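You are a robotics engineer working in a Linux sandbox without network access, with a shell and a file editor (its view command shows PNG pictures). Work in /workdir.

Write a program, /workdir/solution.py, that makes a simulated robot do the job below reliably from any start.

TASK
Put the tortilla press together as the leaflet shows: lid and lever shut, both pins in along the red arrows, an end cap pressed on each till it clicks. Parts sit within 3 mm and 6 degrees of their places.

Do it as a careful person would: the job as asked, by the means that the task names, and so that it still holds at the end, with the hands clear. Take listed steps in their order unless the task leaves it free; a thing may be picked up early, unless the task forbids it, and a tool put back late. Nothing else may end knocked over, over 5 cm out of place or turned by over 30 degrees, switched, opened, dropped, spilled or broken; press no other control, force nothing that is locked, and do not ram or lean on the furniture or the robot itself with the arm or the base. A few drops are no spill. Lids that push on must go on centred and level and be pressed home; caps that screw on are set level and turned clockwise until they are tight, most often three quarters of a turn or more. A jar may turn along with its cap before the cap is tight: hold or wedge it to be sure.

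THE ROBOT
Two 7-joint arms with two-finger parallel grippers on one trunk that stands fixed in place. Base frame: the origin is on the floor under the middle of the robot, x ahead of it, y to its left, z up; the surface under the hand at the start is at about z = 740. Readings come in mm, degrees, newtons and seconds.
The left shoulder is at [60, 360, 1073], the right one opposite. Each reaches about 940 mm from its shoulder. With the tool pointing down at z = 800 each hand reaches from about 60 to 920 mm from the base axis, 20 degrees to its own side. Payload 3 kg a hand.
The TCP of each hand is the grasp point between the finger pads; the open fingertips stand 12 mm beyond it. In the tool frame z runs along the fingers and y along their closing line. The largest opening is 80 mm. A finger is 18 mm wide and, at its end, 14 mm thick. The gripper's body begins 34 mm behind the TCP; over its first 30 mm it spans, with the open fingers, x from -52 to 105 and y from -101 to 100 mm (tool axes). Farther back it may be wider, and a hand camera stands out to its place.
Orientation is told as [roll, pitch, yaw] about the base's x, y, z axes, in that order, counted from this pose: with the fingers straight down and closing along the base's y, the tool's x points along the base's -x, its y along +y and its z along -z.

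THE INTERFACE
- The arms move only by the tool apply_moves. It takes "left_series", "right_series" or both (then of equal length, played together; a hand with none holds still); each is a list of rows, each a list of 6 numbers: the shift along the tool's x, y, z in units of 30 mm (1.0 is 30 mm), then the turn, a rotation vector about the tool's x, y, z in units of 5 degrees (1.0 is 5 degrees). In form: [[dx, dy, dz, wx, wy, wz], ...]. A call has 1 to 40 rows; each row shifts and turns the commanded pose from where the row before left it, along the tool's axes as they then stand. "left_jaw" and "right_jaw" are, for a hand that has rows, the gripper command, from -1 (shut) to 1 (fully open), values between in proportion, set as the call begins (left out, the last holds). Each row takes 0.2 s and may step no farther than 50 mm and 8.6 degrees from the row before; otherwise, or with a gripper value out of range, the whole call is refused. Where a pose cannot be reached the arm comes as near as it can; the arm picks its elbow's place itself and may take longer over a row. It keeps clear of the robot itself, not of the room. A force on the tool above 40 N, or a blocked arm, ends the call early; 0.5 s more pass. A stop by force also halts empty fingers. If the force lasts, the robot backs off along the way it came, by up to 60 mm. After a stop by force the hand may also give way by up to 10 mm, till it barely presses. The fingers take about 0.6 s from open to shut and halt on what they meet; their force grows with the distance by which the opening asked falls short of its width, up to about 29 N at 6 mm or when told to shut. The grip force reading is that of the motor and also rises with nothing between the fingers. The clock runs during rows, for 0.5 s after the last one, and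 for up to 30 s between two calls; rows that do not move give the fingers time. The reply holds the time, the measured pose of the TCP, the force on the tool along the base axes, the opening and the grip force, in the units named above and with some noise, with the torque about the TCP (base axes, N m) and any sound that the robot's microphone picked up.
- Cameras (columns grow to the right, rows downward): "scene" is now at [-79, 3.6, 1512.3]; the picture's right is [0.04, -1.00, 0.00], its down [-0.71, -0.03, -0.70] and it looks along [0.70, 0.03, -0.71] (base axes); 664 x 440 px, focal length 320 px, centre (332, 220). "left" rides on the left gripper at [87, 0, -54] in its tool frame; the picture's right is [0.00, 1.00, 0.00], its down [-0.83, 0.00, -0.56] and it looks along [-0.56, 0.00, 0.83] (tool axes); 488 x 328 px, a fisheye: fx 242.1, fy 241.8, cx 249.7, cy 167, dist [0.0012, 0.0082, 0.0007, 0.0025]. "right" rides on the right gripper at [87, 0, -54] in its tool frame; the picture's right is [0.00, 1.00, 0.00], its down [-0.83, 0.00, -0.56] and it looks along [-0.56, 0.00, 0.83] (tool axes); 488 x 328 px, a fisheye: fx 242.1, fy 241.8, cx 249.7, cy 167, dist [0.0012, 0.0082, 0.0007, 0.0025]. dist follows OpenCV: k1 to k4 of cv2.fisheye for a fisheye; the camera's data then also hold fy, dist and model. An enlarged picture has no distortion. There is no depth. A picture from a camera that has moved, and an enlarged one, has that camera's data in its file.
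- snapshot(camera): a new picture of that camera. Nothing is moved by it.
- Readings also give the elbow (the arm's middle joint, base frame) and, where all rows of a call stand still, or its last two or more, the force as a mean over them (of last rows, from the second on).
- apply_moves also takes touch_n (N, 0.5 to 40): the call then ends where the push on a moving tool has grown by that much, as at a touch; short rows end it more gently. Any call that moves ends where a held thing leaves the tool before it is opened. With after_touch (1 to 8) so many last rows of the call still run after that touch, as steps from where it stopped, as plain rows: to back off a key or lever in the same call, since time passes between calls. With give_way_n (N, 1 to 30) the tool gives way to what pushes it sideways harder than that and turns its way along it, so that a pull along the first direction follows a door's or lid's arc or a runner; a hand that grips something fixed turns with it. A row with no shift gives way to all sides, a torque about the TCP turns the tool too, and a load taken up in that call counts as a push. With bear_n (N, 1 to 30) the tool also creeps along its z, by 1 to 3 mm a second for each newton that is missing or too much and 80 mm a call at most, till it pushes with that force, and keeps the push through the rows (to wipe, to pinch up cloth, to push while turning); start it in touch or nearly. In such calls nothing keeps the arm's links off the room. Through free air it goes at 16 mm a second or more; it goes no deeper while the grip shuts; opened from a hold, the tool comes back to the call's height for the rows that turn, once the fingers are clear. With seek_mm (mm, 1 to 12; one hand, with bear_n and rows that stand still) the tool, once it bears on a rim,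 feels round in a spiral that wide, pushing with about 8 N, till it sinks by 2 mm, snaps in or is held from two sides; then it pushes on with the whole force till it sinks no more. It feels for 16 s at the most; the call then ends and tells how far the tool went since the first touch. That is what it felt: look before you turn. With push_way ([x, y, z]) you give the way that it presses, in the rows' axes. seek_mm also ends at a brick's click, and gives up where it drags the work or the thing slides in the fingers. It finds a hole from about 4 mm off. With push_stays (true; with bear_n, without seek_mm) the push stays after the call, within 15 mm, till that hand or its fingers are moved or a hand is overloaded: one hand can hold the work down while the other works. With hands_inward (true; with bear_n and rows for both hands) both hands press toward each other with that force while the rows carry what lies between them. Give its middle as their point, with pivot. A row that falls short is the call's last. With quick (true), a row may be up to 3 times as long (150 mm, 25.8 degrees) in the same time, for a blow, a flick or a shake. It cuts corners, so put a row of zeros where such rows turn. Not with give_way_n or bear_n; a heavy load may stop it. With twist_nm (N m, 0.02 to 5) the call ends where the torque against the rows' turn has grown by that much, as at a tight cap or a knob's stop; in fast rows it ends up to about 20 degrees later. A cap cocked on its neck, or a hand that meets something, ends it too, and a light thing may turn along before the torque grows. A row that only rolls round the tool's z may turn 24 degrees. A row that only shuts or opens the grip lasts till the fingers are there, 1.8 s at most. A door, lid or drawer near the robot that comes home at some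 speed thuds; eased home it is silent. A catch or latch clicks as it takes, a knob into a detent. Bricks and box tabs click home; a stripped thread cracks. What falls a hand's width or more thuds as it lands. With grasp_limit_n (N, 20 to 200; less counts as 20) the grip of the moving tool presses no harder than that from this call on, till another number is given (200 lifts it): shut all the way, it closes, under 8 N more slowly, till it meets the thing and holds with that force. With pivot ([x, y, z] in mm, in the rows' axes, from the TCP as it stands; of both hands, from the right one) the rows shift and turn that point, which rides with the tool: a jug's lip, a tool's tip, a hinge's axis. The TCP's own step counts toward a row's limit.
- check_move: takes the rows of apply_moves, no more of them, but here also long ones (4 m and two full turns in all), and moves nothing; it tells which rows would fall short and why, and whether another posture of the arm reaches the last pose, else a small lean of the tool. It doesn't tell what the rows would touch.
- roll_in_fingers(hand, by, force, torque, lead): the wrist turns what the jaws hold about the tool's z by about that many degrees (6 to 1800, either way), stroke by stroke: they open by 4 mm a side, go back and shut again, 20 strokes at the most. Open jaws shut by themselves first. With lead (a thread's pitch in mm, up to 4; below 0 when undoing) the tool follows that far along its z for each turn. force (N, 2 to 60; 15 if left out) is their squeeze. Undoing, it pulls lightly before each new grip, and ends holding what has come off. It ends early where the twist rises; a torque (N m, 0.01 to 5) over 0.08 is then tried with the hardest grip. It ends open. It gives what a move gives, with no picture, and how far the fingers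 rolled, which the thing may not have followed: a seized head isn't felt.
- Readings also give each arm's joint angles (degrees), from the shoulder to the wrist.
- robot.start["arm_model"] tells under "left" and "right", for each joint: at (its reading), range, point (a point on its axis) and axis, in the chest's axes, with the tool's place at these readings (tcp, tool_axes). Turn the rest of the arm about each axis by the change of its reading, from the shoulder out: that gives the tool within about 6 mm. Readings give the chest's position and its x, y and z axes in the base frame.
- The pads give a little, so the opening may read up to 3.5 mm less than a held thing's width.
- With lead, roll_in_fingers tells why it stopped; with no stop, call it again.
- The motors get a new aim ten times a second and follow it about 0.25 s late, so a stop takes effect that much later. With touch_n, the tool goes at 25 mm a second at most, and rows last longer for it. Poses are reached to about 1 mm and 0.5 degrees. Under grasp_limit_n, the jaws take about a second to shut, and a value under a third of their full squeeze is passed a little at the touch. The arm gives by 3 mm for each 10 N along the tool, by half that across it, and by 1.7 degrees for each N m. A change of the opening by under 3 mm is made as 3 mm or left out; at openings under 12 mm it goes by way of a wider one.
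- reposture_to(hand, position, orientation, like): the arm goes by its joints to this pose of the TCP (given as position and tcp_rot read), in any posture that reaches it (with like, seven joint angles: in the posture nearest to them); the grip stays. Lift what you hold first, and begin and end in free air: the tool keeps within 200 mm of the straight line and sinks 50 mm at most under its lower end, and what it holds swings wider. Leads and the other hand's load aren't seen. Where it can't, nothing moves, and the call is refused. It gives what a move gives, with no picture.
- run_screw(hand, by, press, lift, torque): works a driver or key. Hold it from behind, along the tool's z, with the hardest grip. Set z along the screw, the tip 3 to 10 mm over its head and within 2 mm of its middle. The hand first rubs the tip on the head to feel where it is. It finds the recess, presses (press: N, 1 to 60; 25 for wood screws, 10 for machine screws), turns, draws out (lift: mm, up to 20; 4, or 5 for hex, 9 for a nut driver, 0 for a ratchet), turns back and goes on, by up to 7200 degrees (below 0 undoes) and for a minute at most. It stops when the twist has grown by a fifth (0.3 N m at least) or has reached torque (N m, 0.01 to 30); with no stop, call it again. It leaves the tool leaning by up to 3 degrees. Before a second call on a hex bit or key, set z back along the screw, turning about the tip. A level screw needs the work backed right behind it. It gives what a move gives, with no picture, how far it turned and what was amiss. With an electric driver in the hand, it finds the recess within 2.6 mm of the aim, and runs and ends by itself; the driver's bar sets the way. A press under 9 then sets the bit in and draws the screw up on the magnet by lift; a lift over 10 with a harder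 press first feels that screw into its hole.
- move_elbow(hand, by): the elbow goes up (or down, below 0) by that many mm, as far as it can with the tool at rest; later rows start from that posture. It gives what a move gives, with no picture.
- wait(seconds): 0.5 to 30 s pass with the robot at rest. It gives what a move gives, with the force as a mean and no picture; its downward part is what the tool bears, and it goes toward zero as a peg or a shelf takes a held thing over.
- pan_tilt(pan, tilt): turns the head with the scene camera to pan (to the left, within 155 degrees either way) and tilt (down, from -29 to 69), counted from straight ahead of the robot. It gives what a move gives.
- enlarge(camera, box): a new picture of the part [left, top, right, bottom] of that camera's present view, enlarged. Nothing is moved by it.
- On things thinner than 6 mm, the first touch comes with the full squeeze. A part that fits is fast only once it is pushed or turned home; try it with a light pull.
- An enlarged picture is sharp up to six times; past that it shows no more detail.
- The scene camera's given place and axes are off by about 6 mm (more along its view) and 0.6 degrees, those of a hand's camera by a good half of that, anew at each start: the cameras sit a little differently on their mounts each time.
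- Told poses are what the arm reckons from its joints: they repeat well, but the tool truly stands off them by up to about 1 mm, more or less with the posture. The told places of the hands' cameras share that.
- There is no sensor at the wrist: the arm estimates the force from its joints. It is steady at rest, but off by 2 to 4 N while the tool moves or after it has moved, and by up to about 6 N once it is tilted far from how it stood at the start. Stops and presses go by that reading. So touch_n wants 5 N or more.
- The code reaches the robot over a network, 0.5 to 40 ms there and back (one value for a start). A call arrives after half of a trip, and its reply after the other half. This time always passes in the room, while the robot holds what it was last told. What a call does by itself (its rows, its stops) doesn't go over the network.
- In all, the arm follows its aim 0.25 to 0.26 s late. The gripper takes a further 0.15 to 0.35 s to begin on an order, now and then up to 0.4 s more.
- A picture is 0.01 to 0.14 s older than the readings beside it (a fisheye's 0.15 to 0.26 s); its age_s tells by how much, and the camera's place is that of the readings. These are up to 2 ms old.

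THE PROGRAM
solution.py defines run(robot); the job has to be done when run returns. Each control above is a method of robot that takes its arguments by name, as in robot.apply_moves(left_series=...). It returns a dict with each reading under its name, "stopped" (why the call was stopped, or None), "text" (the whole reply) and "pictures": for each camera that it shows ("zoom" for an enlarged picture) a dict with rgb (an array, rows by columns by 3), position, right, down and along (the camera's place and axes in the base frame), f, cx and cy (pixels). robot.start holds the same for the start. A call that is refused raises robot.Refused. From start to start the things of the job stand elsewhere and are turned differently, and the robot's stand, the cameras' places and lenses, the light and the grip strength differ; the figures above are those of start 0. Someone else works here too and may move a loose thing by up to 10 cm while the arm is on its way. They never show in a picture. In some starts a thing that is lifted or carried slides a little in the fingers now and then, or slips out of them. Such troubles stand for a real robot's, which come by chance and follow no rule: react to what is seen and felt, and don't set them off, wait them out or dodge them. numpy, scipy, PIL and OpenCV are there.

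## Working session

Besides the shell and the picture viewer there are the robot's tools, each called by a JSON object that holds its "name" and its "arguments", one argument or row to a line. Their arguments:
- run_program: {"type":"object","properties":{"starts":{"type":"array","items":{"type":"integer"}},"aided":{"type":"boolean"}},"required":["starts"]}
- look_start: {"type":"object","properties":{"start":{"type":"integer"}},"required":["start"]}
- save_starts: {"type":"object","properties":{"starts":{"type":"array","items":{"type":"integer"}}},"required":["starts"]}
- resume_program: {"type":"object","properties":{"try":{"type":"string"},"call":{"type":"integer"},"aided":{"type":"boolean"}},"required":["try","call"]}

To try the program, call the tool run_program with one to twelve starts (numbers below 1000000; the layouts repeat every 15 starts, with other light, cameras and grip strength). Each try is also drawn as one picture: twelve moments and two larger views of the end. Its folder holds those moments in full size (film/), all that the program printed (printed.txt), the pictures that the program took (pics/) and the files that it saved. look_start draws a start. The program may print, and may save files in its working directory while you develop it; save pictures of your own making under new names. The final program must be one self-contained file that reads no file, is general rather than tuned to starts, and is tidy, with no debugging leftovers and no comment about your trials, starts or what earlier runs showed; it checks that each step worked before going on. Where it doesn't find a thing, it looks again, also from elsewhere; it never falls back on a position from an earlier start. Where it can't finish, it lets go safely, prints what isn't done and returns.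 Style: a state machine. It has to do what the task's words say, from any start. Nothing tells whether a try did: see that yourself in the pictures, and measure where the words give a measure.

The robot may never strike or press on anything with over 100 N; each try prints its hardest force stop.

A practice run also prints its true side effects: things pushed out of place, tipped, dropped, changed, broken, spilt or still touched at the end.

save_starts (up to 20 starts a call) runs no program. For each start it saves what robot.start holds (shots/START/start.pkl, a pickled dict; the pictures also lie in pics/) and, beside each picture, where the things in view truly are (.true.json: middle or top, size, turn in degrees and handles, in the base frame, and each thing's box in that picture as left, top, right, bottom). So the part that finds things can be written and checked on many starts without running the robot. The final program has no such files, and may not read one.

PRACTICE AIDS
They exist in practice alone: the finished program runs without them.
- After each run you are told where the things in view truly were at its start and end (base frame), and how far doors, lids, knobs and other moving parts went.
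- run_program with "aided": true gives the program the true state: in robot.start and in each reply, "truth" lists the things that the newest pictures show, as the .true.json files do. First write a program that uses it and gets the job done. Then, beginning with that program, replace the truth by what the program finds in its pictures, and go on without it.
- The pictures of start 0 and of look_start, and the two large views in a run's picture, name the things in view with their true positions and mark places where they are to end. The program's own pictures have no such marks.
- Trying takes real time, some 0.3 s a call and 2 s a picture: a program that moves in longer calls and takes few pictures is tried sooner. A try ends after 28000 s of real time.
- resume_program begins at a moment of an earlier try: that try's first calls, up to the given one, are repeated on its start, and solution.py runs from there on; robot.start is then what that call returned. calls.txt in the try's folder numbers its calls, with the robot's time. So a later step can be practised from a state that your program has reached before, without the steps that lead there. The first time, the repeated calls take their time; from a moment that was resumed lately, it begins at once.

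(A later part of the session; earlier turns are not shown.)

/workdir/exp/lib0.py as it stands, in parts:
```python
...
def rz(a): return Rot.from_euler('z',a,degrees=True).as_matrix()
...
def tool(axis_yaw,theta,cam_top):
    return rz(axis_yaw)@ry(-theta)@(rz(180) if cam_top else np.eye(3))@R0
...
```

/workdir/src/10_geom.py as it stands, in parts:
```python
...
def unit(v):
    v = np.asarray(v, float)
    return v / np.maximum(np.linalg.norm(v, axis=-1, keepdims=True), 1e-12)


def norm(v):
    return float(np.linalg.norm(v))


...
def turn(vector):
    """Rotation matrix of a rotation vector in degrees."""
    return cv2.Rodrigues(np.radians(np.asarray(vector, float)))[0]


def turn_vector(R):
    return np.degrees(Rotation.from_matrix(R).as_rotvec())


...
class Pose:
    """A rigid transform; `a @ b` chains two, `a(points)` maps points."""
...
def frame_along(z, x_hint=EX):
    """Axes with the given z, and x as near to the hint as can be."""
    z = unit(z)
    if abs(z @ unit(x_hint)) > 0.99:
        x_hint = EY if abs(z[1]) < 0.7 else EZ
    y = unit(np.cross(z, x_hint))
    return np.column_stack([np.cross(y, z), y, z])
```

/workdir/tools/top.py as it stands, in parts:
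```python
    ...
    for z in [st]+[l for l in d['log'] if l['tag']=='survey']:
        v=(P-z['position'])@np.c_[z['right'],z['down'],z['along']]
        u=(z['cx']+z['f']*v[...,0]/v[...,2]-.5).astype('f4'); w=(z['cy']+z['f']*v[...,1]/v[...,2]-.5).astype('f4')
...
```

View /workdir/v/a.png

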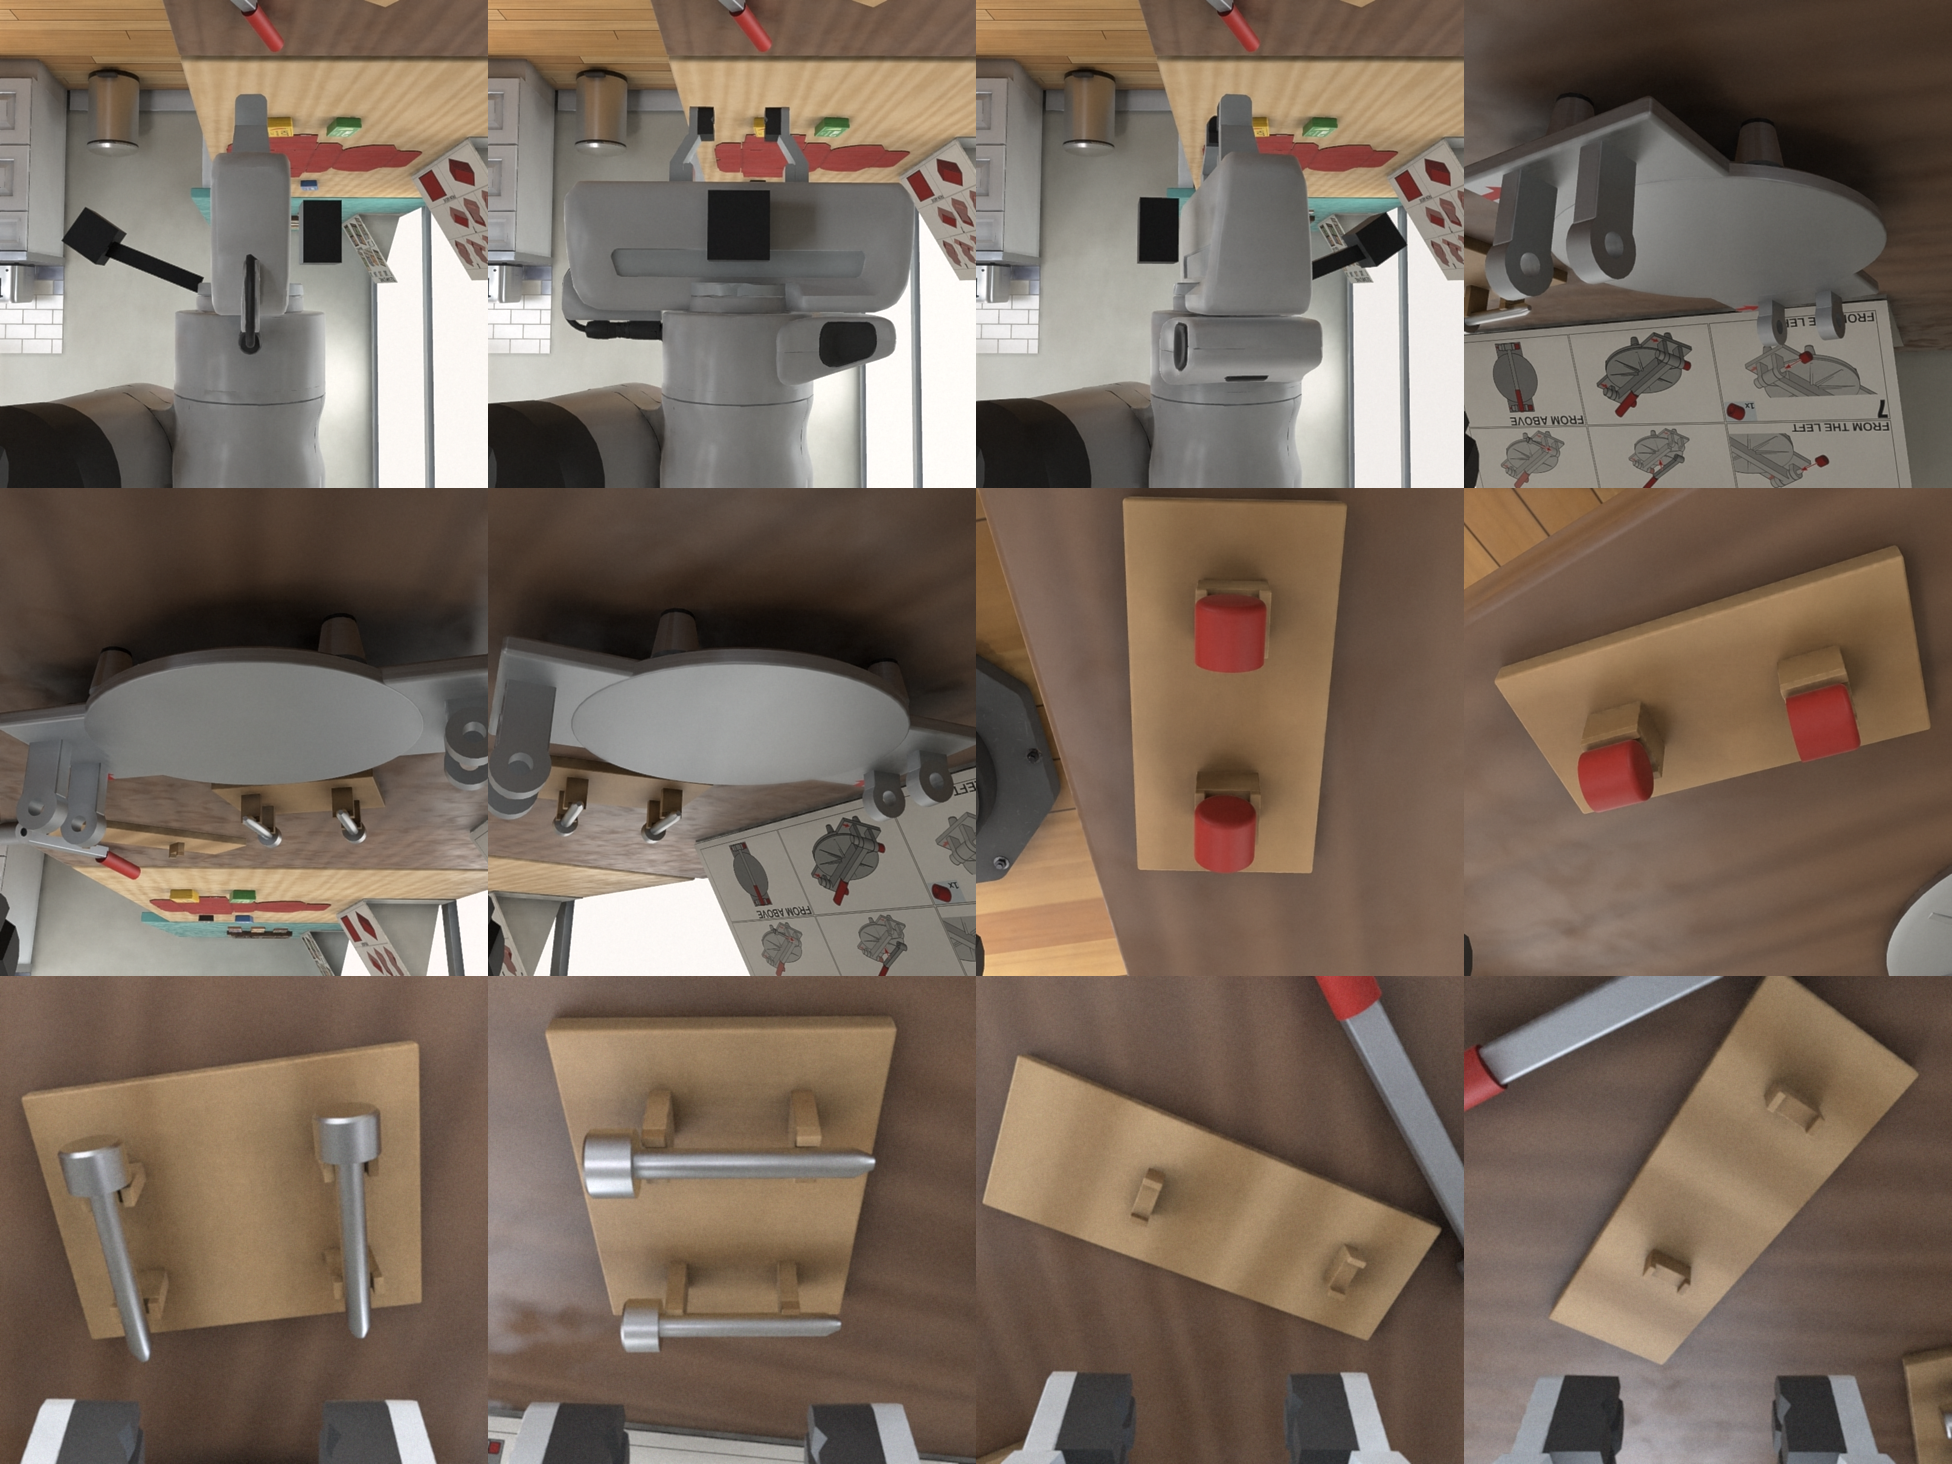

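```bash
cd /workdir && cat > src/00_head.py <<'EOF'
import functools
import itertools
import math

import cv2
import numpy as np
from scipy.spatial import ConvexHull
from scipy.spatial.transform import Rotation

EOF
cat > src/20_shapes.py <<'EOF'


# ---------------------------------------------------------------- shapes

def spread(a, b, spacing):
    """Points along a line, about `spacing` apart."""
    count = max(1, round(norm(b - a) / spacing))
    return a + ((np.arange(count) + 0.5) / count)[:, None] * (b - a)


def thinned(points, spacing):
    """Indices of one point per cube of that size."""
    return np.unique(np.floor(points / spacing).astype(int), axis=0, return_index=True)[1]


def circle(centre, axis, radius, sides=24):
    angles = np.arange(sides) * 2 * np.pi / sides
    return centre + radius * np.column_stack([np.cos(angles), np.sin(angles)]) @ frame_along(axis)[:, :2].T


class Solid:
    """The convex hull of some corners."""

    def __init__(self, corners, red=False):
        self.corners = np.array(corners, float)
        self.red = red
        self.hull = ConvexHull(self.corners)
        self.planes = np.unique(self.hull.equations.round(6) + 0.0, axis=0)

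    def edges(self):
        """Both ends of each edge, with the normals of the two faces that meet there."""
        faces, normals = self.hull.simplices, self.hull.equations[:, :3]
        for i, neighbours in enumerate(self.hull.neighbors):
            for k, j in enumerate(neighbours):
                if i < j and normals[i] @ normals[j] < 0.99999:
                    a, b = self.corners[np.delete(faces[i], k)]
                    yield a, b, normals[i], normals[j]

    def skin(self, spacing):
        triangles = self.corners[self.hull.simplices]
        sides = triangles[:, 1:] - triangles[:, :1]
        areas = np.linalg.norm(np.cross(sides[:, 0], sides[:, 1]), axis=1) / 2
        chosen = np.repeat(triangles, np.ceil(4 * areas / spacing ** 2).astype(int), axis=0)
        shares = np.random.default_rng(0).dirichlet(np.ones(3), len(chosen))
        return np.vstack([self.corners, np.einsum("nk,nkj->nj", shares, chosen)])


def box(xs, ys, zs):
    return Solid(list(itertools.product(xs, ys, zs)))


def rod(start, axis, profile, red=False, sides=24):
    """A round piece; the profile lists (distance along the axis, radius)."""
    axis = unit(axis)
    return Solid(np.vstack([circle(start + far * axis, axis, radius, sides) for far, radius in profile]), red)


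def mark(corners, normal):
    """A closed line that shows on a flat face."""
    corners = np.array(corners, float)
    return [(a, b, normal) for a, b in zip(corners, np.roll(corners, 1, axis=0))]


def bore(centre, normal, radius=4.4):
    return mark(circle(np.array(centre, float), normal, radius, 12), normal)


class Shape:
    """A thing made of convex solids: tells its outline, what it hides and how far points are from it."""

    CREASE = 0.3        # weight of an edge between two visible faces, against 1 for a silhouette

    def __init__(self, solids, marks=(), spacing=3.0):
        self.solids, self.marks, self.spacing = solids, marks, spacing
        self.planes = np.vstack([solid.planes for solid in solids])
        self.firsts = np.cumsum([0] + [len(solid.planes) for solid in solids[:-1]])
        self.corners = np.vstack([solid.corners for solid in solids])
        self.middle = (self.corners.min(0) + self.corners.max(0)) / 2
        self.radius = np.linalg.norm(self.corners - self.middle, axis=1).max()

    def distances(self, points):
        """For each point and solid a lower bound of the distance, below zero inside."""
        return np.maximum.reduceat(points @ self.planes[:, :3].T + self.planes[:, 3], self.firsts, axis=1)

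    def hides(self, points, eye):
        room = -(points @ self.planes[:, :3].T + self.planes[:, 3] + 0.25)
        rate = (eye - points) @ self.planes[:, :3].T
        part = room / np.where(np.abs(rate) < 1e-9, 1e-9, rate)
        enters = np.maximum.reduceat(np.where(rate <= -1e-9, part, 0), self.firsts, axis=1)
        leaves = np.minimum.reduceat(np.where(rate > -1e-9, part, 1), self.firsts, axis=1)
        return (np.maximum(enters, 0) < np.minimum(leaves, 1)).any(1)

    @functools.cached_property
    def skin(self):
        """Points on the surface, and which of them are red."""
        parts = [solid.skin(1.5 * self.spacing) for solid in self.solids]
        points = np.vstack(parts)
        red = np.repeat([solid.red for solid in self.solids], [len(part) for part in parts])
        outer = np.flatnonzero(self.distances(points).min(1) > -0.2)
        keep = outer[thinned(points[outer], 1.5 * self.spacing)]
        return points[keep], red[keep]

    @functools.cached_property
    def edges(self):
        """Rows of point, direction, two face normals, and the weight when both faces show."""
        rows = [np.r_[p, unit(b - a), n, n, 1.0] for a, b, n in self.marks for p in spread(a, b, self.spacing)]
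        for k, solid in enumerate(self.solids):
            for a, b, n, m in solid.edges():
                points = spread(a, b, self.spacing)
                sharp = n @ m < 0.8
                over_n, over_m, outside = (
                    (np.delete(self.distances(points + 0.8 * unit(way)), k, axis=1) < 0).any(1)
                    for way in (n - m, m - n, n + m))
                for p, on_n, on_m, out in zip(points, over_n, over_m, outside):
                    if not (on_n or on_m or out):
                        rows.append(np.r_[p, unit(b - a), n, m, self.CREASE * sharp])
                    elif sharp and out and on_n != on_m:
                        face = m if on_n else n
                        rows.append(np.r_[p, unit(b - a), face, face, self.CREASE])
        return np.array(rows)

    def outline(self, eye):
        """Points, directions and weights of the edges that show from the eye."""
        rows = self.edges
        sight = eye - rows[:, :3]
        first, second = (sight * rows[:, 6:9]).sum(1) > 0, (sight * rows[:, 9:12]).sum(1) > 0
        weights = np.where(first & second, rows[:, 12], first | second)
        shown = np.flatnonzero(weights > 0)
        shown = shown[~self.hides(rows[shown, :3], eye)]
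        return rows[shown, :3], rows[shown, 3:6], weights[shown]


# The press. Base: origin on the table under the disc, y toward the low ears, red arrows on the +x side.
# Lid: origin under its disc, y toward its knuckle. Lever: origin in its knuckle, y toward the handle.
# Pin: origin in its head, y toward the tip. Cap: origin in its middle, y toward its mouth.

LOW_BORE = np.array([0.0, 98.0, 43.0])
TALL_BORE = np.array([0.0, -100.4, 61.0])
EAR_OUT = 24.0
PLATE_TOP = 28.0
PIN_TIP = 67.0
FEET = np.array([[-48, -48, 0], [48, -48, 0], [-48, 48, 0], [48, 48, 0], [0, -100, 0]], float)
HANDLE_START = np.array([0.0, 140.5, 3.0])
HANDLE_WAY = unit([0.0, 70.2, 14.0])


def knuckle(centre):
    return rod(centre, EX, [(-13, 11), (13, 11)]), bore(centre + 13 * EX, EX) + bore(centre - 13 * EX, -EX)


def base_shape():
    solids = [rod(0 * EZ, EZ, [(21, 80), (PLATE_TOP, 80)], sides=96), box((-46, 46), (-113, 111), (20.5, 27.3))]
    solids += [rod(foot, EZ, [(0, 8), (21, 10)], sides=12) for foot in FEET]
    marks = []
    for hole in (LOW_BORE, TALL_BORE):
        for side in (EX, -EX):
            solids += [rod(hole, side, [(14, 11), (EAR_OUT, 11)]),
                       box((14 * side[0], EAR_OUT * side[0]), (hole[1] - 9.3, hole[1] + 9.3), (27.3, hole[2]))]
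            marks += bore(hole + 14 * side, -side) + bore(hole + EAR_OUT * side, side)
        arrow = [(27, 0), (36, 6), (36, 2), (45, 2), (45, -2), (36, -2), (36, -6)]
        marks += mark([(x, hole[1] + y, 27.4) for x, y in arrow], EZ)
    return Shape(solids, marks)


def lid_shape():
    hinge, marks = knuckle(LOW_BORE - PLATE_TOP * EZ)
    disc = rod(0 * EZ, EZ, [(0, 80), (4, 80)], sides=96)
    return Shape([disc, box((-6.6, 6.6), (-62, 91), (4, 25.7)), hinge], marks)


def lever_shape():
    hinge, marks = knuckle(np.zeros(3))
    handle = rod(HANDLE_START, HANDLE_WAY, [(0, 8.2), (71.6, 8.2)], red=True)
    return Shape([hinge, box((-6.8, 6.8), (8, 143), (-6.8, 6.8)), handle], marks, spacing=2.0)


def rest_shape(width, length, posts):
    return Shape([box((-width / 2, width / 2), (-length / 2, length / 2), (0, 8))] + posts)


@functools.lru_cache(maxsize=None)
def hand_shape(opening):
    """The gripper in tool axes, at an opening in mm."""
    solids = [box((-22, 22), (-101, 101), (-112, -35)), box((-53, -29), (-16, 16), (-87, -43)),
              box((74, 108), (-14, 14), (-84, -46)), rod(0 * EZ, -EZ, [(108, 46), (260, 46)], sides=8),
              rod(np.array([82.0, 0, -70]), [-54, 0, -26], [(0, 6), (60, 6)], sides=4)]
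    tip = [(-9, -6), (9, -6), (9, 8.5), (8, 11), (5.5, 12), (-5.5, 12), (-8, 11), (-9, 8.5)]
    for side in (1, -1):
        solids.append(Solid([(x, side * (opening / 2 + y), z) for x, z in tip for y in (0, 14)]))
        solids.append(Solid([(x, side * (opening / 2 + y), z) for x in (-10.5, 10.5)
                             for y, z in ((10, -6), (15, -6), (27, -24), (27, -36), (14, -36))]))
    return Shape(solids)


def pads_shape(opening):
    """The dark finger pads alone, by which a hand's camera is calibrated."""
    tip = [(-9, -6), (9, -6), (9, 8.5), (8, 11), (5.5, 12), (-5.5, 12), (-8, 11), (-9, 8.5)]
    return Shape([Solid([(x, side * (opening / 2 + y), z) for x, z in tip for y in (0, 10)]) for side in (1, -1)],
                 spacing=0.7)


BASE = base_shape()
LID = lid_shape()
LEVER = lever_shape()
PIN = Shape([rod(0 * EY, EY, [(-6, 8), (-5, 9), (6, 9)]), rod(0 * EY, EY, [(6, 4), (60, 4), (PIN_TIP, 1.5)])],
            spacing=1.5)
CAP = Shape([rod(0 * EY, EY, [(-8, 7.5), (-6.5, 9), (8, 9)], red=True)], bore(8 * EY, EY, 5.9), spacing=1.5)
PIN_REST = rest_shape(120, 90, [box((x - 7, x + 7), (y - 3, y + 3), (8, 29)) for x in (-35, 35) for y in (-18, 18)])
CAP_REST = rest_shape(120, 60, [box((x - 9.5, x + 9.5), (-9.5, 9.5), (8, 22)) for x in (-30, 30)])
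LEVER_REST = rest_shape(70, 200, [box((-11, 11), (y - 3.5, y + 3.5), (8, 22)) for y in (-25, 65)])
LEAFLET = Shape([Solid([(x, y, z) for y in (-210, 210) for x, z in ((-96, 0), (96, 0), (0, 265))])], spacing=10.0)
TABLE = Shape([box((0, 900), (-600, 600), (-30, 0))], spacing=15.0)
EOF
cat > tools/dev.py <<'EOF'
import pickle,glob,time,sys,os
for f in sorted(glob.glob('/workdir/src/*.py')):
    if os.path.basename(f)[:2]<=os.environ.get('UPTO','99'): exec(compile(open(f).read(),f,'exec'))
def overlay(view,things,sc=1.0,col=None):
    im=cv2.resize(view.rgb,None,fx=sc,fy=sc,interpolation=cv2.INTER_CUBIC)
    for shape,pose in things:
        P,T,w=shape.outline(pose.inv(view.pose.p)); P=pose(P)
        ok=view.pose.inv(P)[:,2]>5
        for u,ww in zip((view.project(P[ok])+.5)*sc-.5,w[ok]):
            if abs(u).max()<5000: cv2.circle(im,(int(u[0]*16),int(u[1]*16)),13,col or ((0,255,0) if ww>.5 else (0,160,255)),-1,cv2.LINE_AA,4)
    return im
def sheet(ims,cols,out='/workdir/v/a.png'):
    h=max(i.shape[0] for i in ims); w=max(i.shape[1] for i in ims)
    ims=[cv2.copyMakeBorder(i,0,h-i.shape[0],0,w-i.shape[1],0) for i in ims]
    while len(ims)%cols: ims.append(ims[0]*0)
    cv2.imwrite(out,np.vstack([np.hstack(ims[i:i+cols]) for i in range(0,len(ims),cols)])[...,::-1])
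EOF
cat > src/30_vision.py <<'EOF'


# ---------------------------------------------------------------- vision

class Camera:
    """How far a camera truly sits from where it is said to be."""

    def __init__(self, shift, tilt):
        self.pose = Pose()
        self.slack = np.repeat([shift, tilt], 3)


def told_pose(picture):
    u, _, vt = np.linalg.svd(np.column_stack([picture["right"], picture["down"], picture["along"]]))
    return Pose(picture["position"], u @ vt)


def stitched(tiles):
    """One picture out of several enlargements that were taken from the same place."""
    f = float(np.median([tile["f"] for tile in tiles]))
    spans = np.array([(np.array([[0, 0], tile["rgb"].shape[1::-1]]) - [tile["cx"], tile["cy"]]) * f / tile["f"]
                      for tile in tiles])
    centre = -spans[:, 0].min(0)
    size = tuple(int(n) for n in spans[:, 1].max(0) + centre)
    total = np.zeros((size[1], size[0], 4), np.float32)
    for tile, span in zip(tiles, spans):
        rows, columns = (np.minimum(np.arange(n), np.arange(n)[::-1]) + 0.01 for n in tile["rgb"].shape[:2])
        weight = np.outer(rows, columns)[..., None]
        scale = f / tile["f"]
        shift = span[0] + centre + (scale - 1) / 2
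        total += cv2.warpAffine(np.dstack([tile["rgb"] * weight, weight]).astype(np.float32),
                                np.array([[scale, 0, shift[0]], [0, scale, shift[1]]]), size)
    covered = total[..., 3] > 0
    rgb = total[..., :3] / np.maximum(total[..., 3:], 1e-9)
    rgb[~covered] = np.median(rgb[covered], axis=0)
    return dict(tiles[0], rgb=rgb.round().astype(np.uint8), f=f, cx=centre[0], cy=centre[1])


class View:
    """An undistorted picture; `hands` lists the (shape, pose) of grippers that may hide things in it."""

    def __init__(self, picture, camera, hands=()):
        self.rgb, self.camera, self.hands = picture["rgb"], camera, list(hands)
        self.told = told_pose(picture)
        self.f, self.centre = picture["f"], np.array([picture["cx"], picture["cy"]]) - 0.5
        self.size = np.array(self.rgb.shape[1::-1])
        self.image = cv2.GaussianBlur(np.log(self.rgb.astype(np.float32) + 25), (0, 0), 1.0)

    @property
    def pose(self):
        return self.told @ self.camera.pose

    @functools.cached_property
    def redness(self):
        excess = self.image[..., 0] - self.image[..., 1:].max(2)
        return np.clip((excess - 0.42) / 0.2, 0, 1)

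    def project(self, points):
        seen = self.pose.inv(points)
        return self.centre + self.f * seen[:, :2] / np.maximum(seen[:, 2:], 1.0)

    def shows(self, points, blockers=()):
        pixels = self.project(points)
        shown = ((pixels > 3) & (pixels < self.size - 4)).all(1)
        eye = self.pose.p
        for shape, pose in [*blockers, *self.hands]:
            rays, middle = unit(points - eye), pose(shape.middle) - eye
            near = np.flatnonzero(shown & (np.linalg.norm(np.cross(rays, middle), axis=1) < shape.radius))
            if len(near):
                shown[near] = ~shape.hides(pose.inv(points[near]), pose.inv(eye))
        return shown

    def sample(self, image, pixels):
        pixels = pixels.astype(np.float32)
        return cv2.remap(image, pixels[..., 0], pixels[..., 1], cv2.INTER_LINEAR, borderMode=cv2.BORDER_REPLICATE)

    def edges_near(self, pixels, normals, reach):
        """Offset and sharpness (0 to 1) of the three clearest edges within `reach` pixels along each normal."""
        offsets = np.arange(-reach - 2, reach + 3)
        lines = pixels[:, None] + offsets[:, None] * normals[:, None]
        beside = 2 * normals[:, None, ::-1] * [1, -1]
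        colours = sum(self.sample(self.image, lines + k * beside) for k in (-1, 0, 1)) / 3
        slope = np.linalg.norm(colours[:, 2:] - colours[:, :-2], axis=2) / 2
        before, here, after = slope[:, :-2], slope[:, 1:-1], slope[:, 2:]
        peaks = np.where((here > before) & (here >= after), here, 0)
        fraction = np.clip(0.5 * (before - after) / np.minimum(before - 2 * here + after, -1e-9), -0.5, 0.5)
        best = np.argsort(-peaks, axis=1)[:, :3]
        strength = np.take_along_axis(peaks, best, 1) ** 2
        return offsets[2:-2][best] + np.take_along_axis(fraction, best, 1), strength / (strength + 0.04 ** 2)

    def plan_maps(self, corner, cells, cell, z):
        """The plane at height z seen from above: eight maps of edges by their direction, then one of red."""
        fine = cell / 2
        to_camera = self.pose.inv
        lens = np.array([[self.f, 0, self.centre[0]], [0, self.f, self.centre[1]], [0, 0, 1]])
        warp = lens @ np.column_stack([fine * to_camera.R[:, :2], to_camera([*corner, z])])
        step = fine * self.f / max(to_camera([*(corner + cells * fine), z])[2], 30.0)
        source = np.dstack([self.image, self.redness])
        if step > 1.5:
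            source = cv2.GaussianBlur(source, (0, 0), 0.4 * step)
        plan = cv2.warpPerspective(source, warp, tuple(int(n) for n in 2 * cells),
                                   flags=cv2.INTER_LINEAR | cv2.WARP_INVERSE_MAP, borderMode=cv2.BORDER_REPLICATE)
        gx, gy = (cv2.Sobel(plan[..., :3], -1, *order, scale=1 / 8) for order in ((1, 0), (0, 1)))
        cosine, sine = (gx * gx - gy * gy).sum(2), (2 * gx * gy).sum(2)
        power = np.hypot(cosine, sine) + 1e-9
        sharpness = power / (power + 0.05 ** 2)
        maps = []
        for angle in np.arange(8) * np.pi / 4:
            agreement = np.maximum((cosine * math.cos(angle) + sine * math.sin(angle)) / power, 0)
            maps.append(cv2.blur(cv2.dilate(sharpness * agreement ** 2, np.ones((3, 3))), (3, 3))[::2, ::2])
        maps = [maps[k] - 0.4 * maps[k - 4] for k in range(8)]
        return maps + [np.ascontiguousarray(plan[::2, ::2, 3])]


def search(view, shape, lies, middle, reach, cell, count=3):
    """The likeliest poses of a shape, best first.

    Each lie gives a height and an orientation; it is tried at all places within `reach` (x, y) of `middle`.
    """
    half = np.ceil(np.broadcast_to(reach, 2) / cell).astype(int)
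    border = math.ceil((shape.radius + norm(shape.middle) + 20) / cell)
    corner = middle[:2] - (half + border) * cell
    wide, high = 2 * half + 1
    eye = view.pose.p
    maps = functools.lru_cache(maxsize=None)(lambda z: view.plan_maps(corner, 2 * (half + border) + 1, cell, z))
    skin, red = shape.skin
    best, which = np.full((high, wide), -1, np.float32), np.zeros((high, wide), int)
    for index, lie in enumerate(lies):
        pose = Pose([*middle[:2], lie.p[2]], lie.R)
        points, ways, weights = shape.outline(pose.inv(eye))
        order = np.searchsorted(np.cumsum(weights), (np.arange(64) + 0.5) / 64 * weights.sum())
        points, ways = pose(points[order]), ways[order] @ pose.R.T
        sights = (points - eye) / (points - eye)[:, 2:]
        ways = ways - ways[:, 2:] * sights
        kinds = np.round(np.arctan2(ways[:, 0], -ways[:, 1]) * 8 / np.pi).astype(int) % 8
        if red.any():
            points = np.vstack([points, pose(skin[red][np.linspace(0, red.sum() - 1, 24).astype(int)])])
            kinds = np.r_[kinds, np.full(24, 8)]
        levels = np.round(points[:, 2] / (8 * cell)) * 8 * cell
        points = eye + (points - eye) * ((levels - eye[2]) / (points[:, 2] - eye[2]))[:, None]
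        places = np.clip(np.round((points[:, :2] - middle[:2]) / cell).astype(int) + border, 0, 2 * border)
        score = np.zeros((high, wide), np.float32)
        for level, kind, (i, j) in zip(levels, kinds, places):
            score += maps(level)[kind][j:j + high, i:i + wide]
        score /= len(kinds)
        which[score > best] = index
        best = np.maximum(best, score)
    found = []
    apart = max(1, round(0.25 * shape.radius / cell))
    for _ in range(count):
        j, i = np.unravel_index(np.argmax(best), best.shape)
        if best[j, i] <= 0:
            break
        lie = lies[which[j, i]]
        found.append((float(best[j, i]), Pose([*(middle[:2] + ([i, j] - half) * cell), lie.p[2]], lie.R)))
        best[max(0, j - apart):j + apart + 1, max(0, i - apart):i + apart + 1] = -1
    return found


class Guess:
    """A shape at a pose; `slack` tells how far that may be off, in mm and degrees along its own axes."""

    def __init__(self, shape, pose, slack, views=None):
        self.shape, self.pose, self.slack, self.views = shape, pose, np.array(slack, float), views
        self.support = 0.0      # the share of its visible outline that lies on edges of the pictures
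        self.shown = 0.0        # the length of that outline in mm


class Match:
    """The outline of a guess in a view, and the edges of the picture near it; lengths are in mm."""

    def __init__(self, view, guess, blockers, reach):
        self.view, self.guess = view, guess
        camera = view.pose
        points, ways, weights = guess.shape.outline(guess.pose.inv(camera.p))
        points, ways = guess.pose(points), ways @ guess.pose.R.T
        self.normals = np.cross(unit(points - camera.p), ways)
        shown = view.shows(points, blockers) & (np.linalg.norm(self.normals, axis=1) > 0.3)
        self.points, self.normals, self.weights = points[shown], unit(self.normals[shown]), weights[shown]
        if shown.any():
            pixels = view.project(self.points)
            across = unit((view.project(self.points + 0.1 * ways[shown]) - pixels)[:, ::-1] * [1, -1])
            rate = ((view.project(self.points + 0.1 * self.normals) - pixels) * across).sum(1)[:, None] / 0.1
            self.pixel = float(np.median(1 / np.abs(rate)))
            self.reach = max(reach, 2.5 * self.pixel)
            offsets, self.sharpness = view.edges_near(pixels, across, math.ceil(self.reach / self.pixel))
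            self.offsets = offsets / rate

    def leverage(self, frame):
        """How the outline moves along its normals as the frame shifts and turns along its own axes."""
        turning = np.radians(np.cross(self.points - frame.p, self.normals))
        return np.hstack([self.normals @ frame.R, turning @ frame.R])

    def pull(self, moved, width):
        """Where each point is drawn to and how firmly, once the outline has moved that far."""
        shares = self.sharpness * np.exp(-0.5 * ((self.offsets - moved[:, None]) / width) ** 2)
        total = shares.sum(1)
        return (shares * self.offsets).sum(1) / (total + 1e-9), self.weights * total / (total + 0.15)

    def support(self):
        tolerance = 0.45 + 0.9 * self.pixel
        return self.weights @ (self.sharpness * np.exp(-0.5 * (self.offsets / tolerance) ** 2)).max(1)


def fit(views, guesses, blockers=(), cameras=(), reaches=(6, 4, 2.5, 1.5, 1)):
    """Moves the guesses, and the listed cameras, till the outlines lie on the edges in the views."""
    bodies = [*guesses, *cameras]
    starts = [body.pose for body in bodies]
    columns = {body: slice(6 * k, 6 * k + 6) for k, body in enumerate(bodies)}
    stiffness = 1 / np.concatenate([body.slack for body in bodies]) ** 2

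    def matches(reach):
        every = (Match(view, guess, [*blockers, *((g.shape, g.pose) for g in guesses
                                                  if g is not guess and view in (g.views or views))], reach)
                 for guess in guesses for view in guess.views or views)
        return [match for match in every if len(match.points)]

    for reach in reaches:
        found = matches(reach)
        slopes = [np.zeros((len(match.points), len(stiffness))) for match in found]
        for match, slope in zip(found, slopes):
            slope[:, columns[match.guess]] = match.leverage(match.guess.pose)
            if match.view.camera in columns:
                slope[:, columns[match.view.camera]] = -match.leverage(match.view.pose)
        strain = np.concatenate([np.r_[(start.inv @ body.pose).p, turn_vector(start.R.T @ body.pose.R)]
                                 for start, body in zip(starts, bodies)])
        step = np.zeros(len(stiffness))
        for share in (0.5, 0.4, 0.33, 0.33):
            matrix, force = np.diag(stiffness), -stiffness * strain
            for match, slope in zip(found, slopes):
                goal, weights = match.pull(slope @ step, share * match.reach)
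                weights = weights / (0.4 ** 2 + match.pixel ** 2 + (0.2 * match.reach) ** 2)
                matrix = matrix + slope.T @ (weights[:, None] * slope)
                force = force + slope.T @ (weights * goal)
            step = np.linalg.solve(matrix, force)
        for body in bodies:
            body.pose = body.pose @ Pose(step[columns[body]][:3], turn(step[columns[body]][3:]))
    found = matches(reaches[-1])
    for guess in guesses:
        own = [match for match in found if match.guess is guess]
        weight = sum(match.weights.sum() for match in own)
        guess.shown = weight * guess.shape.spacing
        guess.support = sum(match.support() for match in own) / max(weight, 1e-9)
EOF
cat > exp/t1.py <<'EOF'
exec(open('/workdir/tools/dev.py').read())
Z=pickle.load(open('data/e10.pkl','rb'))
cams={'left':Camera(3,.5),'right':Camera(3,.5)}
E=pickle.load(open('data/e7_0.pkl','rb'))['log']
MOUNT=Pose([86.6,0,-53.7],np.array([[0,1,0],[-.8274,0,-.5616],[-.5616,0,.8274]]).T)
t=time.time()
base=Guess(BASE,Pose([774,83,740],rz(-74)),[5,5,.3,.1,.1,3])
for h in cams:
    V=[View(z,cams[h]) for z in E if z['hand']==h and z['tag']=='base']
    base.views=V; fit(V,[base],cameras=[cams[h]],reaches=(8,6,4,2.5,1.5,1))
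    print(h,base.pose,base.support,cams[h].pose,time.time()-t)
ims=[]
for z in Z[:3]:
    ims.append(overlay(View(z,cams['left']),[(hand_shape(30),Pose(*z['other']))]))
for z in Z[3:6]: ims.append(overlay(View(z,cams['left']),[(BASE,base.pose)]))
for tag,shape,p in (('caprest',CAP_REST,Pose([569,298,740],rz(-101))),('pinrest',PIN_REST,Pose([814,-105,740],rz(17))),('leverrest',LEVER_REST,Pose([667,-282,740],rz(57)))):
    V=[View(z,cams[z['hand']]) for z in Z if z['tag']==tag]; g=Guess(shape,p,[5,5,.3,.1,.1,3]); fit(V,[g]); print(g.pose,g.support)
    ims+=[overlay(v,[(shape,g.pose)]) for v in V]
sheet(ims,4)
EOF
python3 exp/t1.py
```

```text
left (774.4, 83.2, 739.9 | -0.1, 0.1, -73.9) 0.7173856511970138 (-1.2, 4.1, 2.4 | 0.1, -0.4, -0.3) 0.21784019470214844
right (775.2, 83.4, 739.9 | -0.1, 0.0, -73.6) 0.7171817556783918 (1.0, -0.8, 2.8 | -0.3, 0.2, -0.2) 0.31403565406799316
(569.6, 297.9, 740.2 | -0.0, 0.0, -101.0) 0.786973557061781
(815.6, -104.8, 739.7 | -0.1, -0.1, 17.6) 0.5677213803417055
(667.8, -281.4, 739.4 | -0.1, 0.1, 57.5) 0.6819063495182085
```

View /workdir/v/a.png

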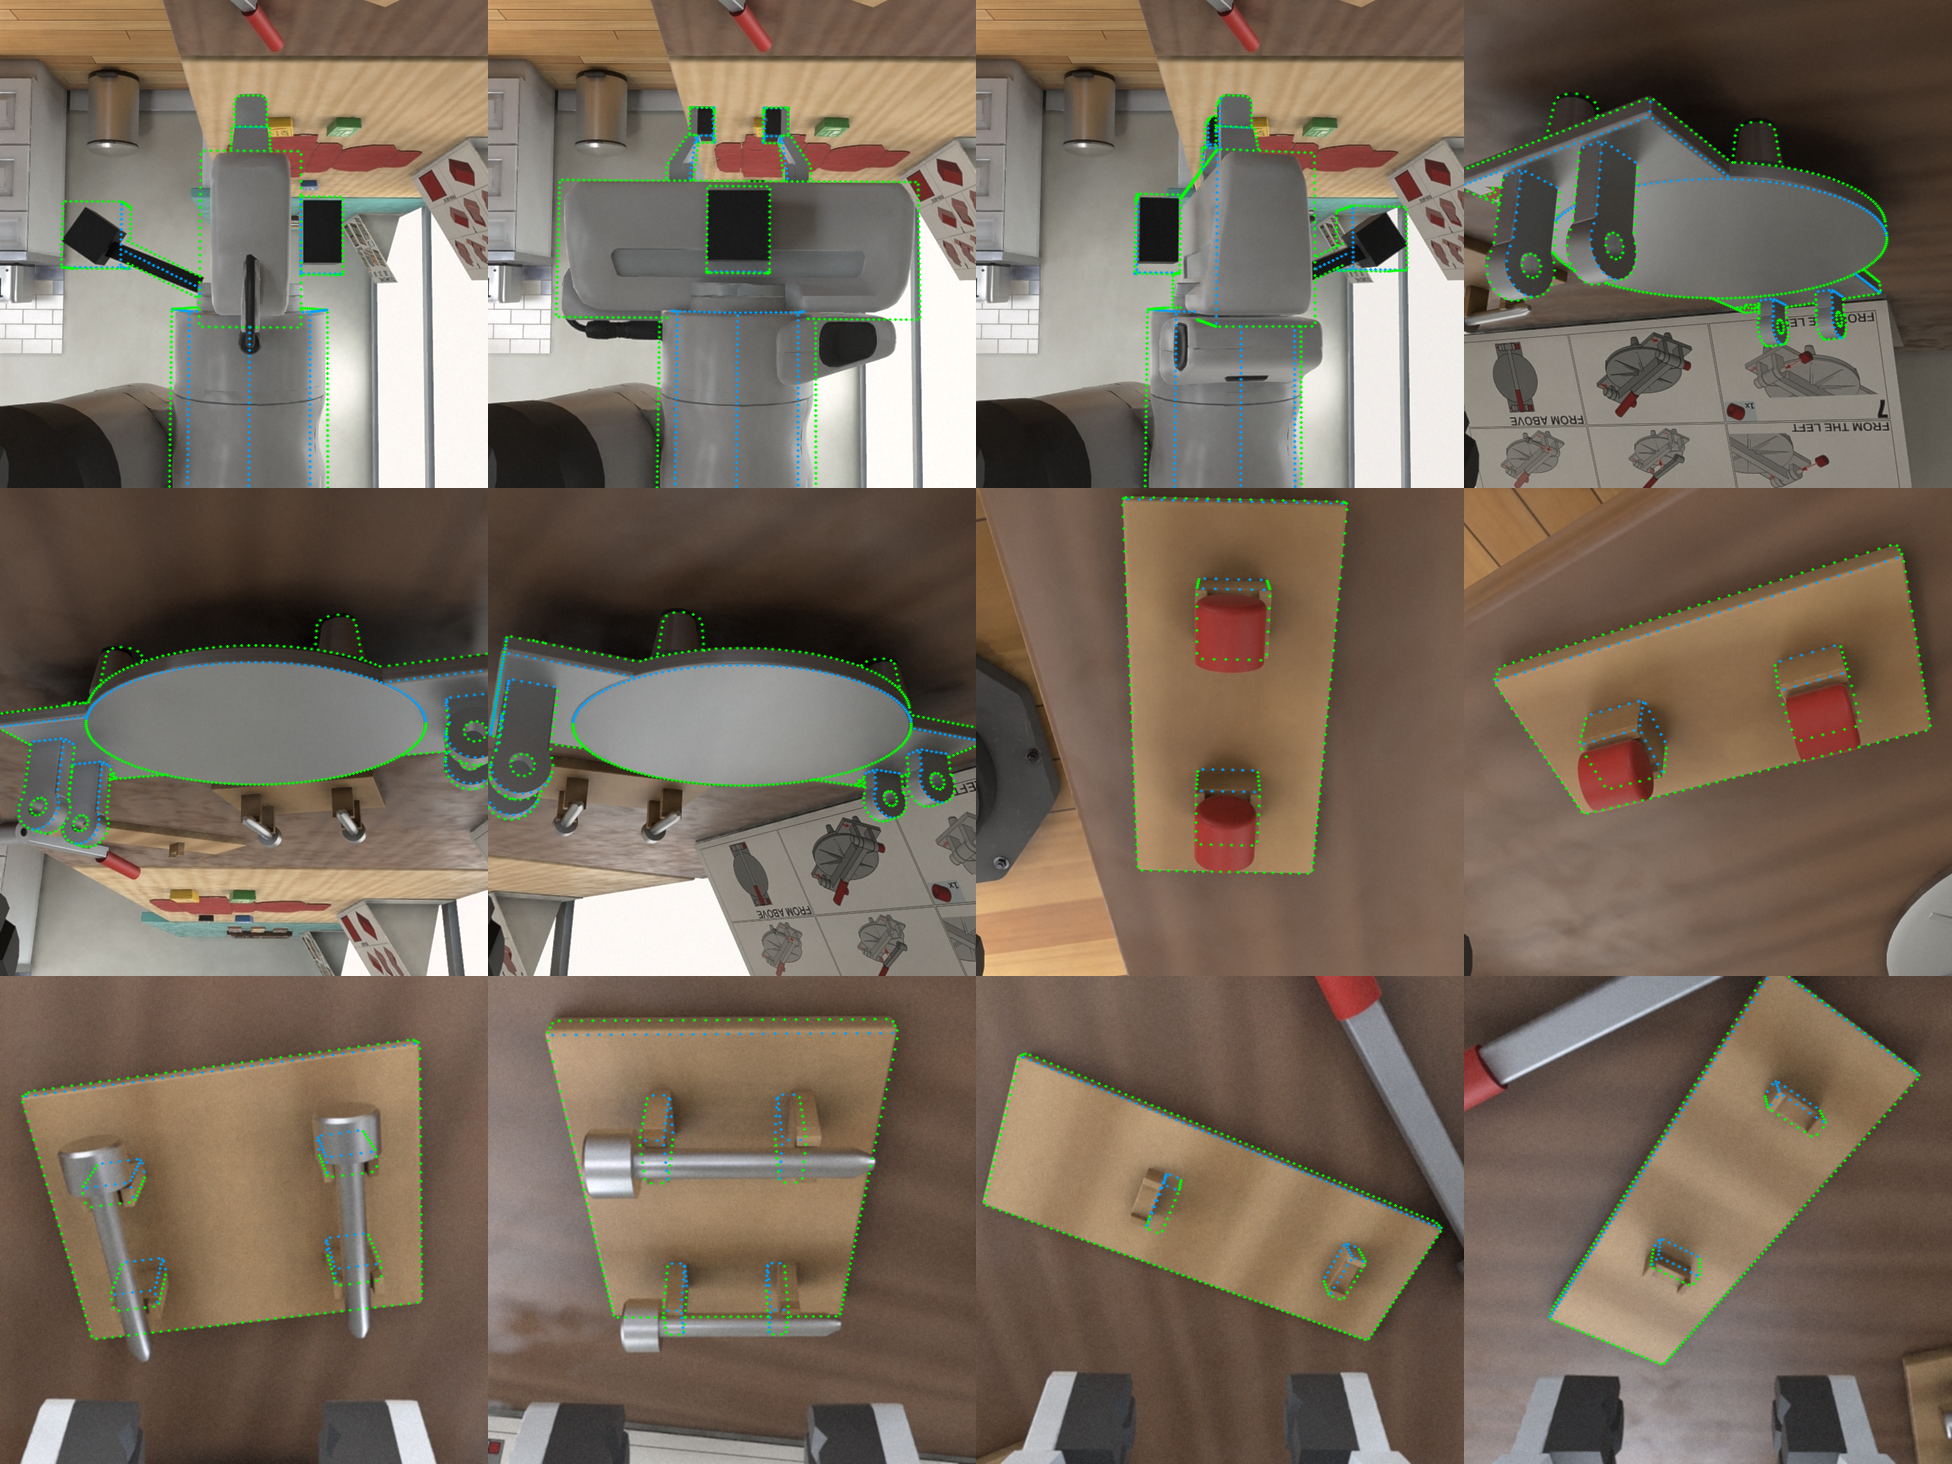

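```bash
cd /workdir && sed -i 's/for y in (-18, 18)\])/for y in (-18, 22)])/; s/for y in (-25, 65)\])/for y in (-15, 65)])/' src/20_shapes.py && cat > exp/t2.py <<'EOF'
exec(open('/workdir/tools/dev.py').read())
np.set_printoptions(precision=2,suppress=True,linewidth=150)
MOUNT=Pose([86.6,0,-53.7],np.array([[0,1,0],[-.8274,0,-.5616],[-.5616,0,.8274]]).T)
ims=[]; A=[]
for s in range(15):
    D=pickle.load(open('data/e7_%d.pkl'%s,'rb')); E=D['log']
    t=[t for t in D['start']['truth'] if t['name']=='press base'][0]
    o=''
    for h in ('left','right'):
        cam=Camera(3,.5)
        p0=Pose([*t['centre'][:2],740],rz(t['yaw']))@Pose([0,1,0])
        base=Guess(BASE,p0,[5,5,.3,.1,.1,3])
        V=[View(z,cam) for z in E if z['hand']==h and z['tag']=='base']
        fit(V,[base],cameras=[cam],reaches=(8,6,4,2.5,1.5,1))
        z=[z for z in E if z['hand']==h and z['tag']=='pad'][2]; v=View(z,cam); tool=v.told@MOUNT.inv
        g=Guess(pads_shape(z['opening']),tool,[2,2,2,.01,.01,.01]); fit([v],[g],blockers=[(hand_shape(z['opening']),tool)],reaches=(3,2,1.5,1,.6))
        d=(tool.inv@g.pose).p; e=p0.inv@base.pose; A.append(np.r_[d,base.pose.p-p0.p,e.yaw,cam.pose.p,turn_vector(cam.pose.R)])
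        o+=' | %s %.2f pad %s %.2f'%(np.r_[base.pose.p-p0.p,e.yaw],base.support,d,g.support)
        if s<3: ims.append(overlay(v,[(g.shape,g.pose)],1.3))
    print(s,o)
A=np.array(A); print(A.mean(0)); print(A.std(0))
sheet(ims,3)
EOF
python3 exp/t2.py
```

```text
0  | [ 0.46 -0.04 -0.1   0.14] 0.72 pad [0. 0. 0.] 0.00 | [1.2  0.08 0.02 0.4 ] 0.72 pad [0. 0. 0.] 0.00
1  | [ 1.32 -0.74 -0.15 -0.29] 0.75 pad [0. 0. 0.] 0.00 | [ 1.34 -1.19 -0.05 -0.04] 0.71 pad [0. 0. 0.] 0.00
2  | [-0.63  1.54  0.03  0.48] 0.73 pad [0. 0. 0.] 0.00 | [ 0.4   1.91 -0.03  0.58] 0.75 pad [0. 0. 0.] 0.00
3  | [ 0.76  2.22  0.01 -0.6 ] 0.74 pad [0. 0. 0.] 0.00 | [-0.55  1.37 -0.05 -0.55] 0.71 pad [0. 0. 0.] 0.00
4  | [ 0.69 -0.75  0.    0.16] 0.76 pad [0. 0. 0.] 0.00 | [-0.19 -0.42 -0.08  0.1 ] 0.74 pad [0. 0. 0.] 0.00
5  | [ 0.16 -0.53  0.05  0.45] 0.72 pad [0. 0. 0.] 0.00 | [ 0.25 -0.1   0.05  0.09] 0.71 pad [0. 0. 0.] 0.00
6  | [ 1.15 -0.84 -0.04  0.35] 0.74 pad [0. 0. 0.] 0.00 | [ 1.36  0.49 -0.    0.52] 0.71 pad [0. 0. 0.] 0.00
7  | [-1.28  0.38 -0.03 -0.09] 0.71 pad [0. 0. 0.] 0.00 | [-2.25  1.1  -0.18  0.31] 0.74 pad [0. 0. 0.] 0.00
8  | [ 0.7  -0.76 -0.02  0.25] 0.75 pad [0. 0. 0.] 0.00 | [ 1.74 -0.64 -0.01  0.06] 0.73 pad [0. 0. 0.] 0.00
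9  | [ 0.59  0.3  -0.05  0.65] 0.74 pad [0. 0. 0.] 0.00 | [0.33 0.   0.08 0.23] 0.72 pad [0. 0. 0.] 0.00
10  | [-0.26  0.39  0.03 -0.07] 0.72 pad [0. 0. 0.] 0.00 | [-0.75 -1.41 -0.09 -0.25] 0.66 pad [0. 0. 0.] 0.00
11  | [ 0.75  0.37 -0.05  0.25] 0.74 pad [0. 0. 0.] 0.00 | [ 1.03  1.25 -0.06  0.27] 0.69 pad [0. 0. 0.] 0.00
12  | [ 0.37 -0.44 -0.12  0.33] 0.71 pad [0. 0. 0.] 0.00 | [ 0.14  0.69 -0.03  0.04] 0.74 pad [0. 0. 0.] 0.00
13  | [-0.87  1.75 -0.11 -0.4 ] 0.73 pad [0. 0. 0.] 0.00 | [ 0.59  1.32 -0.04 -0.34] 0.71 pad [0. 0. 0.] 0.00
14  | [ 0.18  0.61 -0.11 -0.01] 0.70 pad [0. 0. 0.] 0.00 | [-2.17 -1.24  0.04 -0.12] 0.73 pad [0. 0. 0.] 0.00
[ 0.    0.    0.    0.22  0.22 -0.04  0.1   0.06  0.11  0.48 -0.   -0.01 -0.  ]
[0.   0.   0.   0.97 0.98 0.06 0.32 2.22 2.17 3.02 0.24 0.25 0.28]
```

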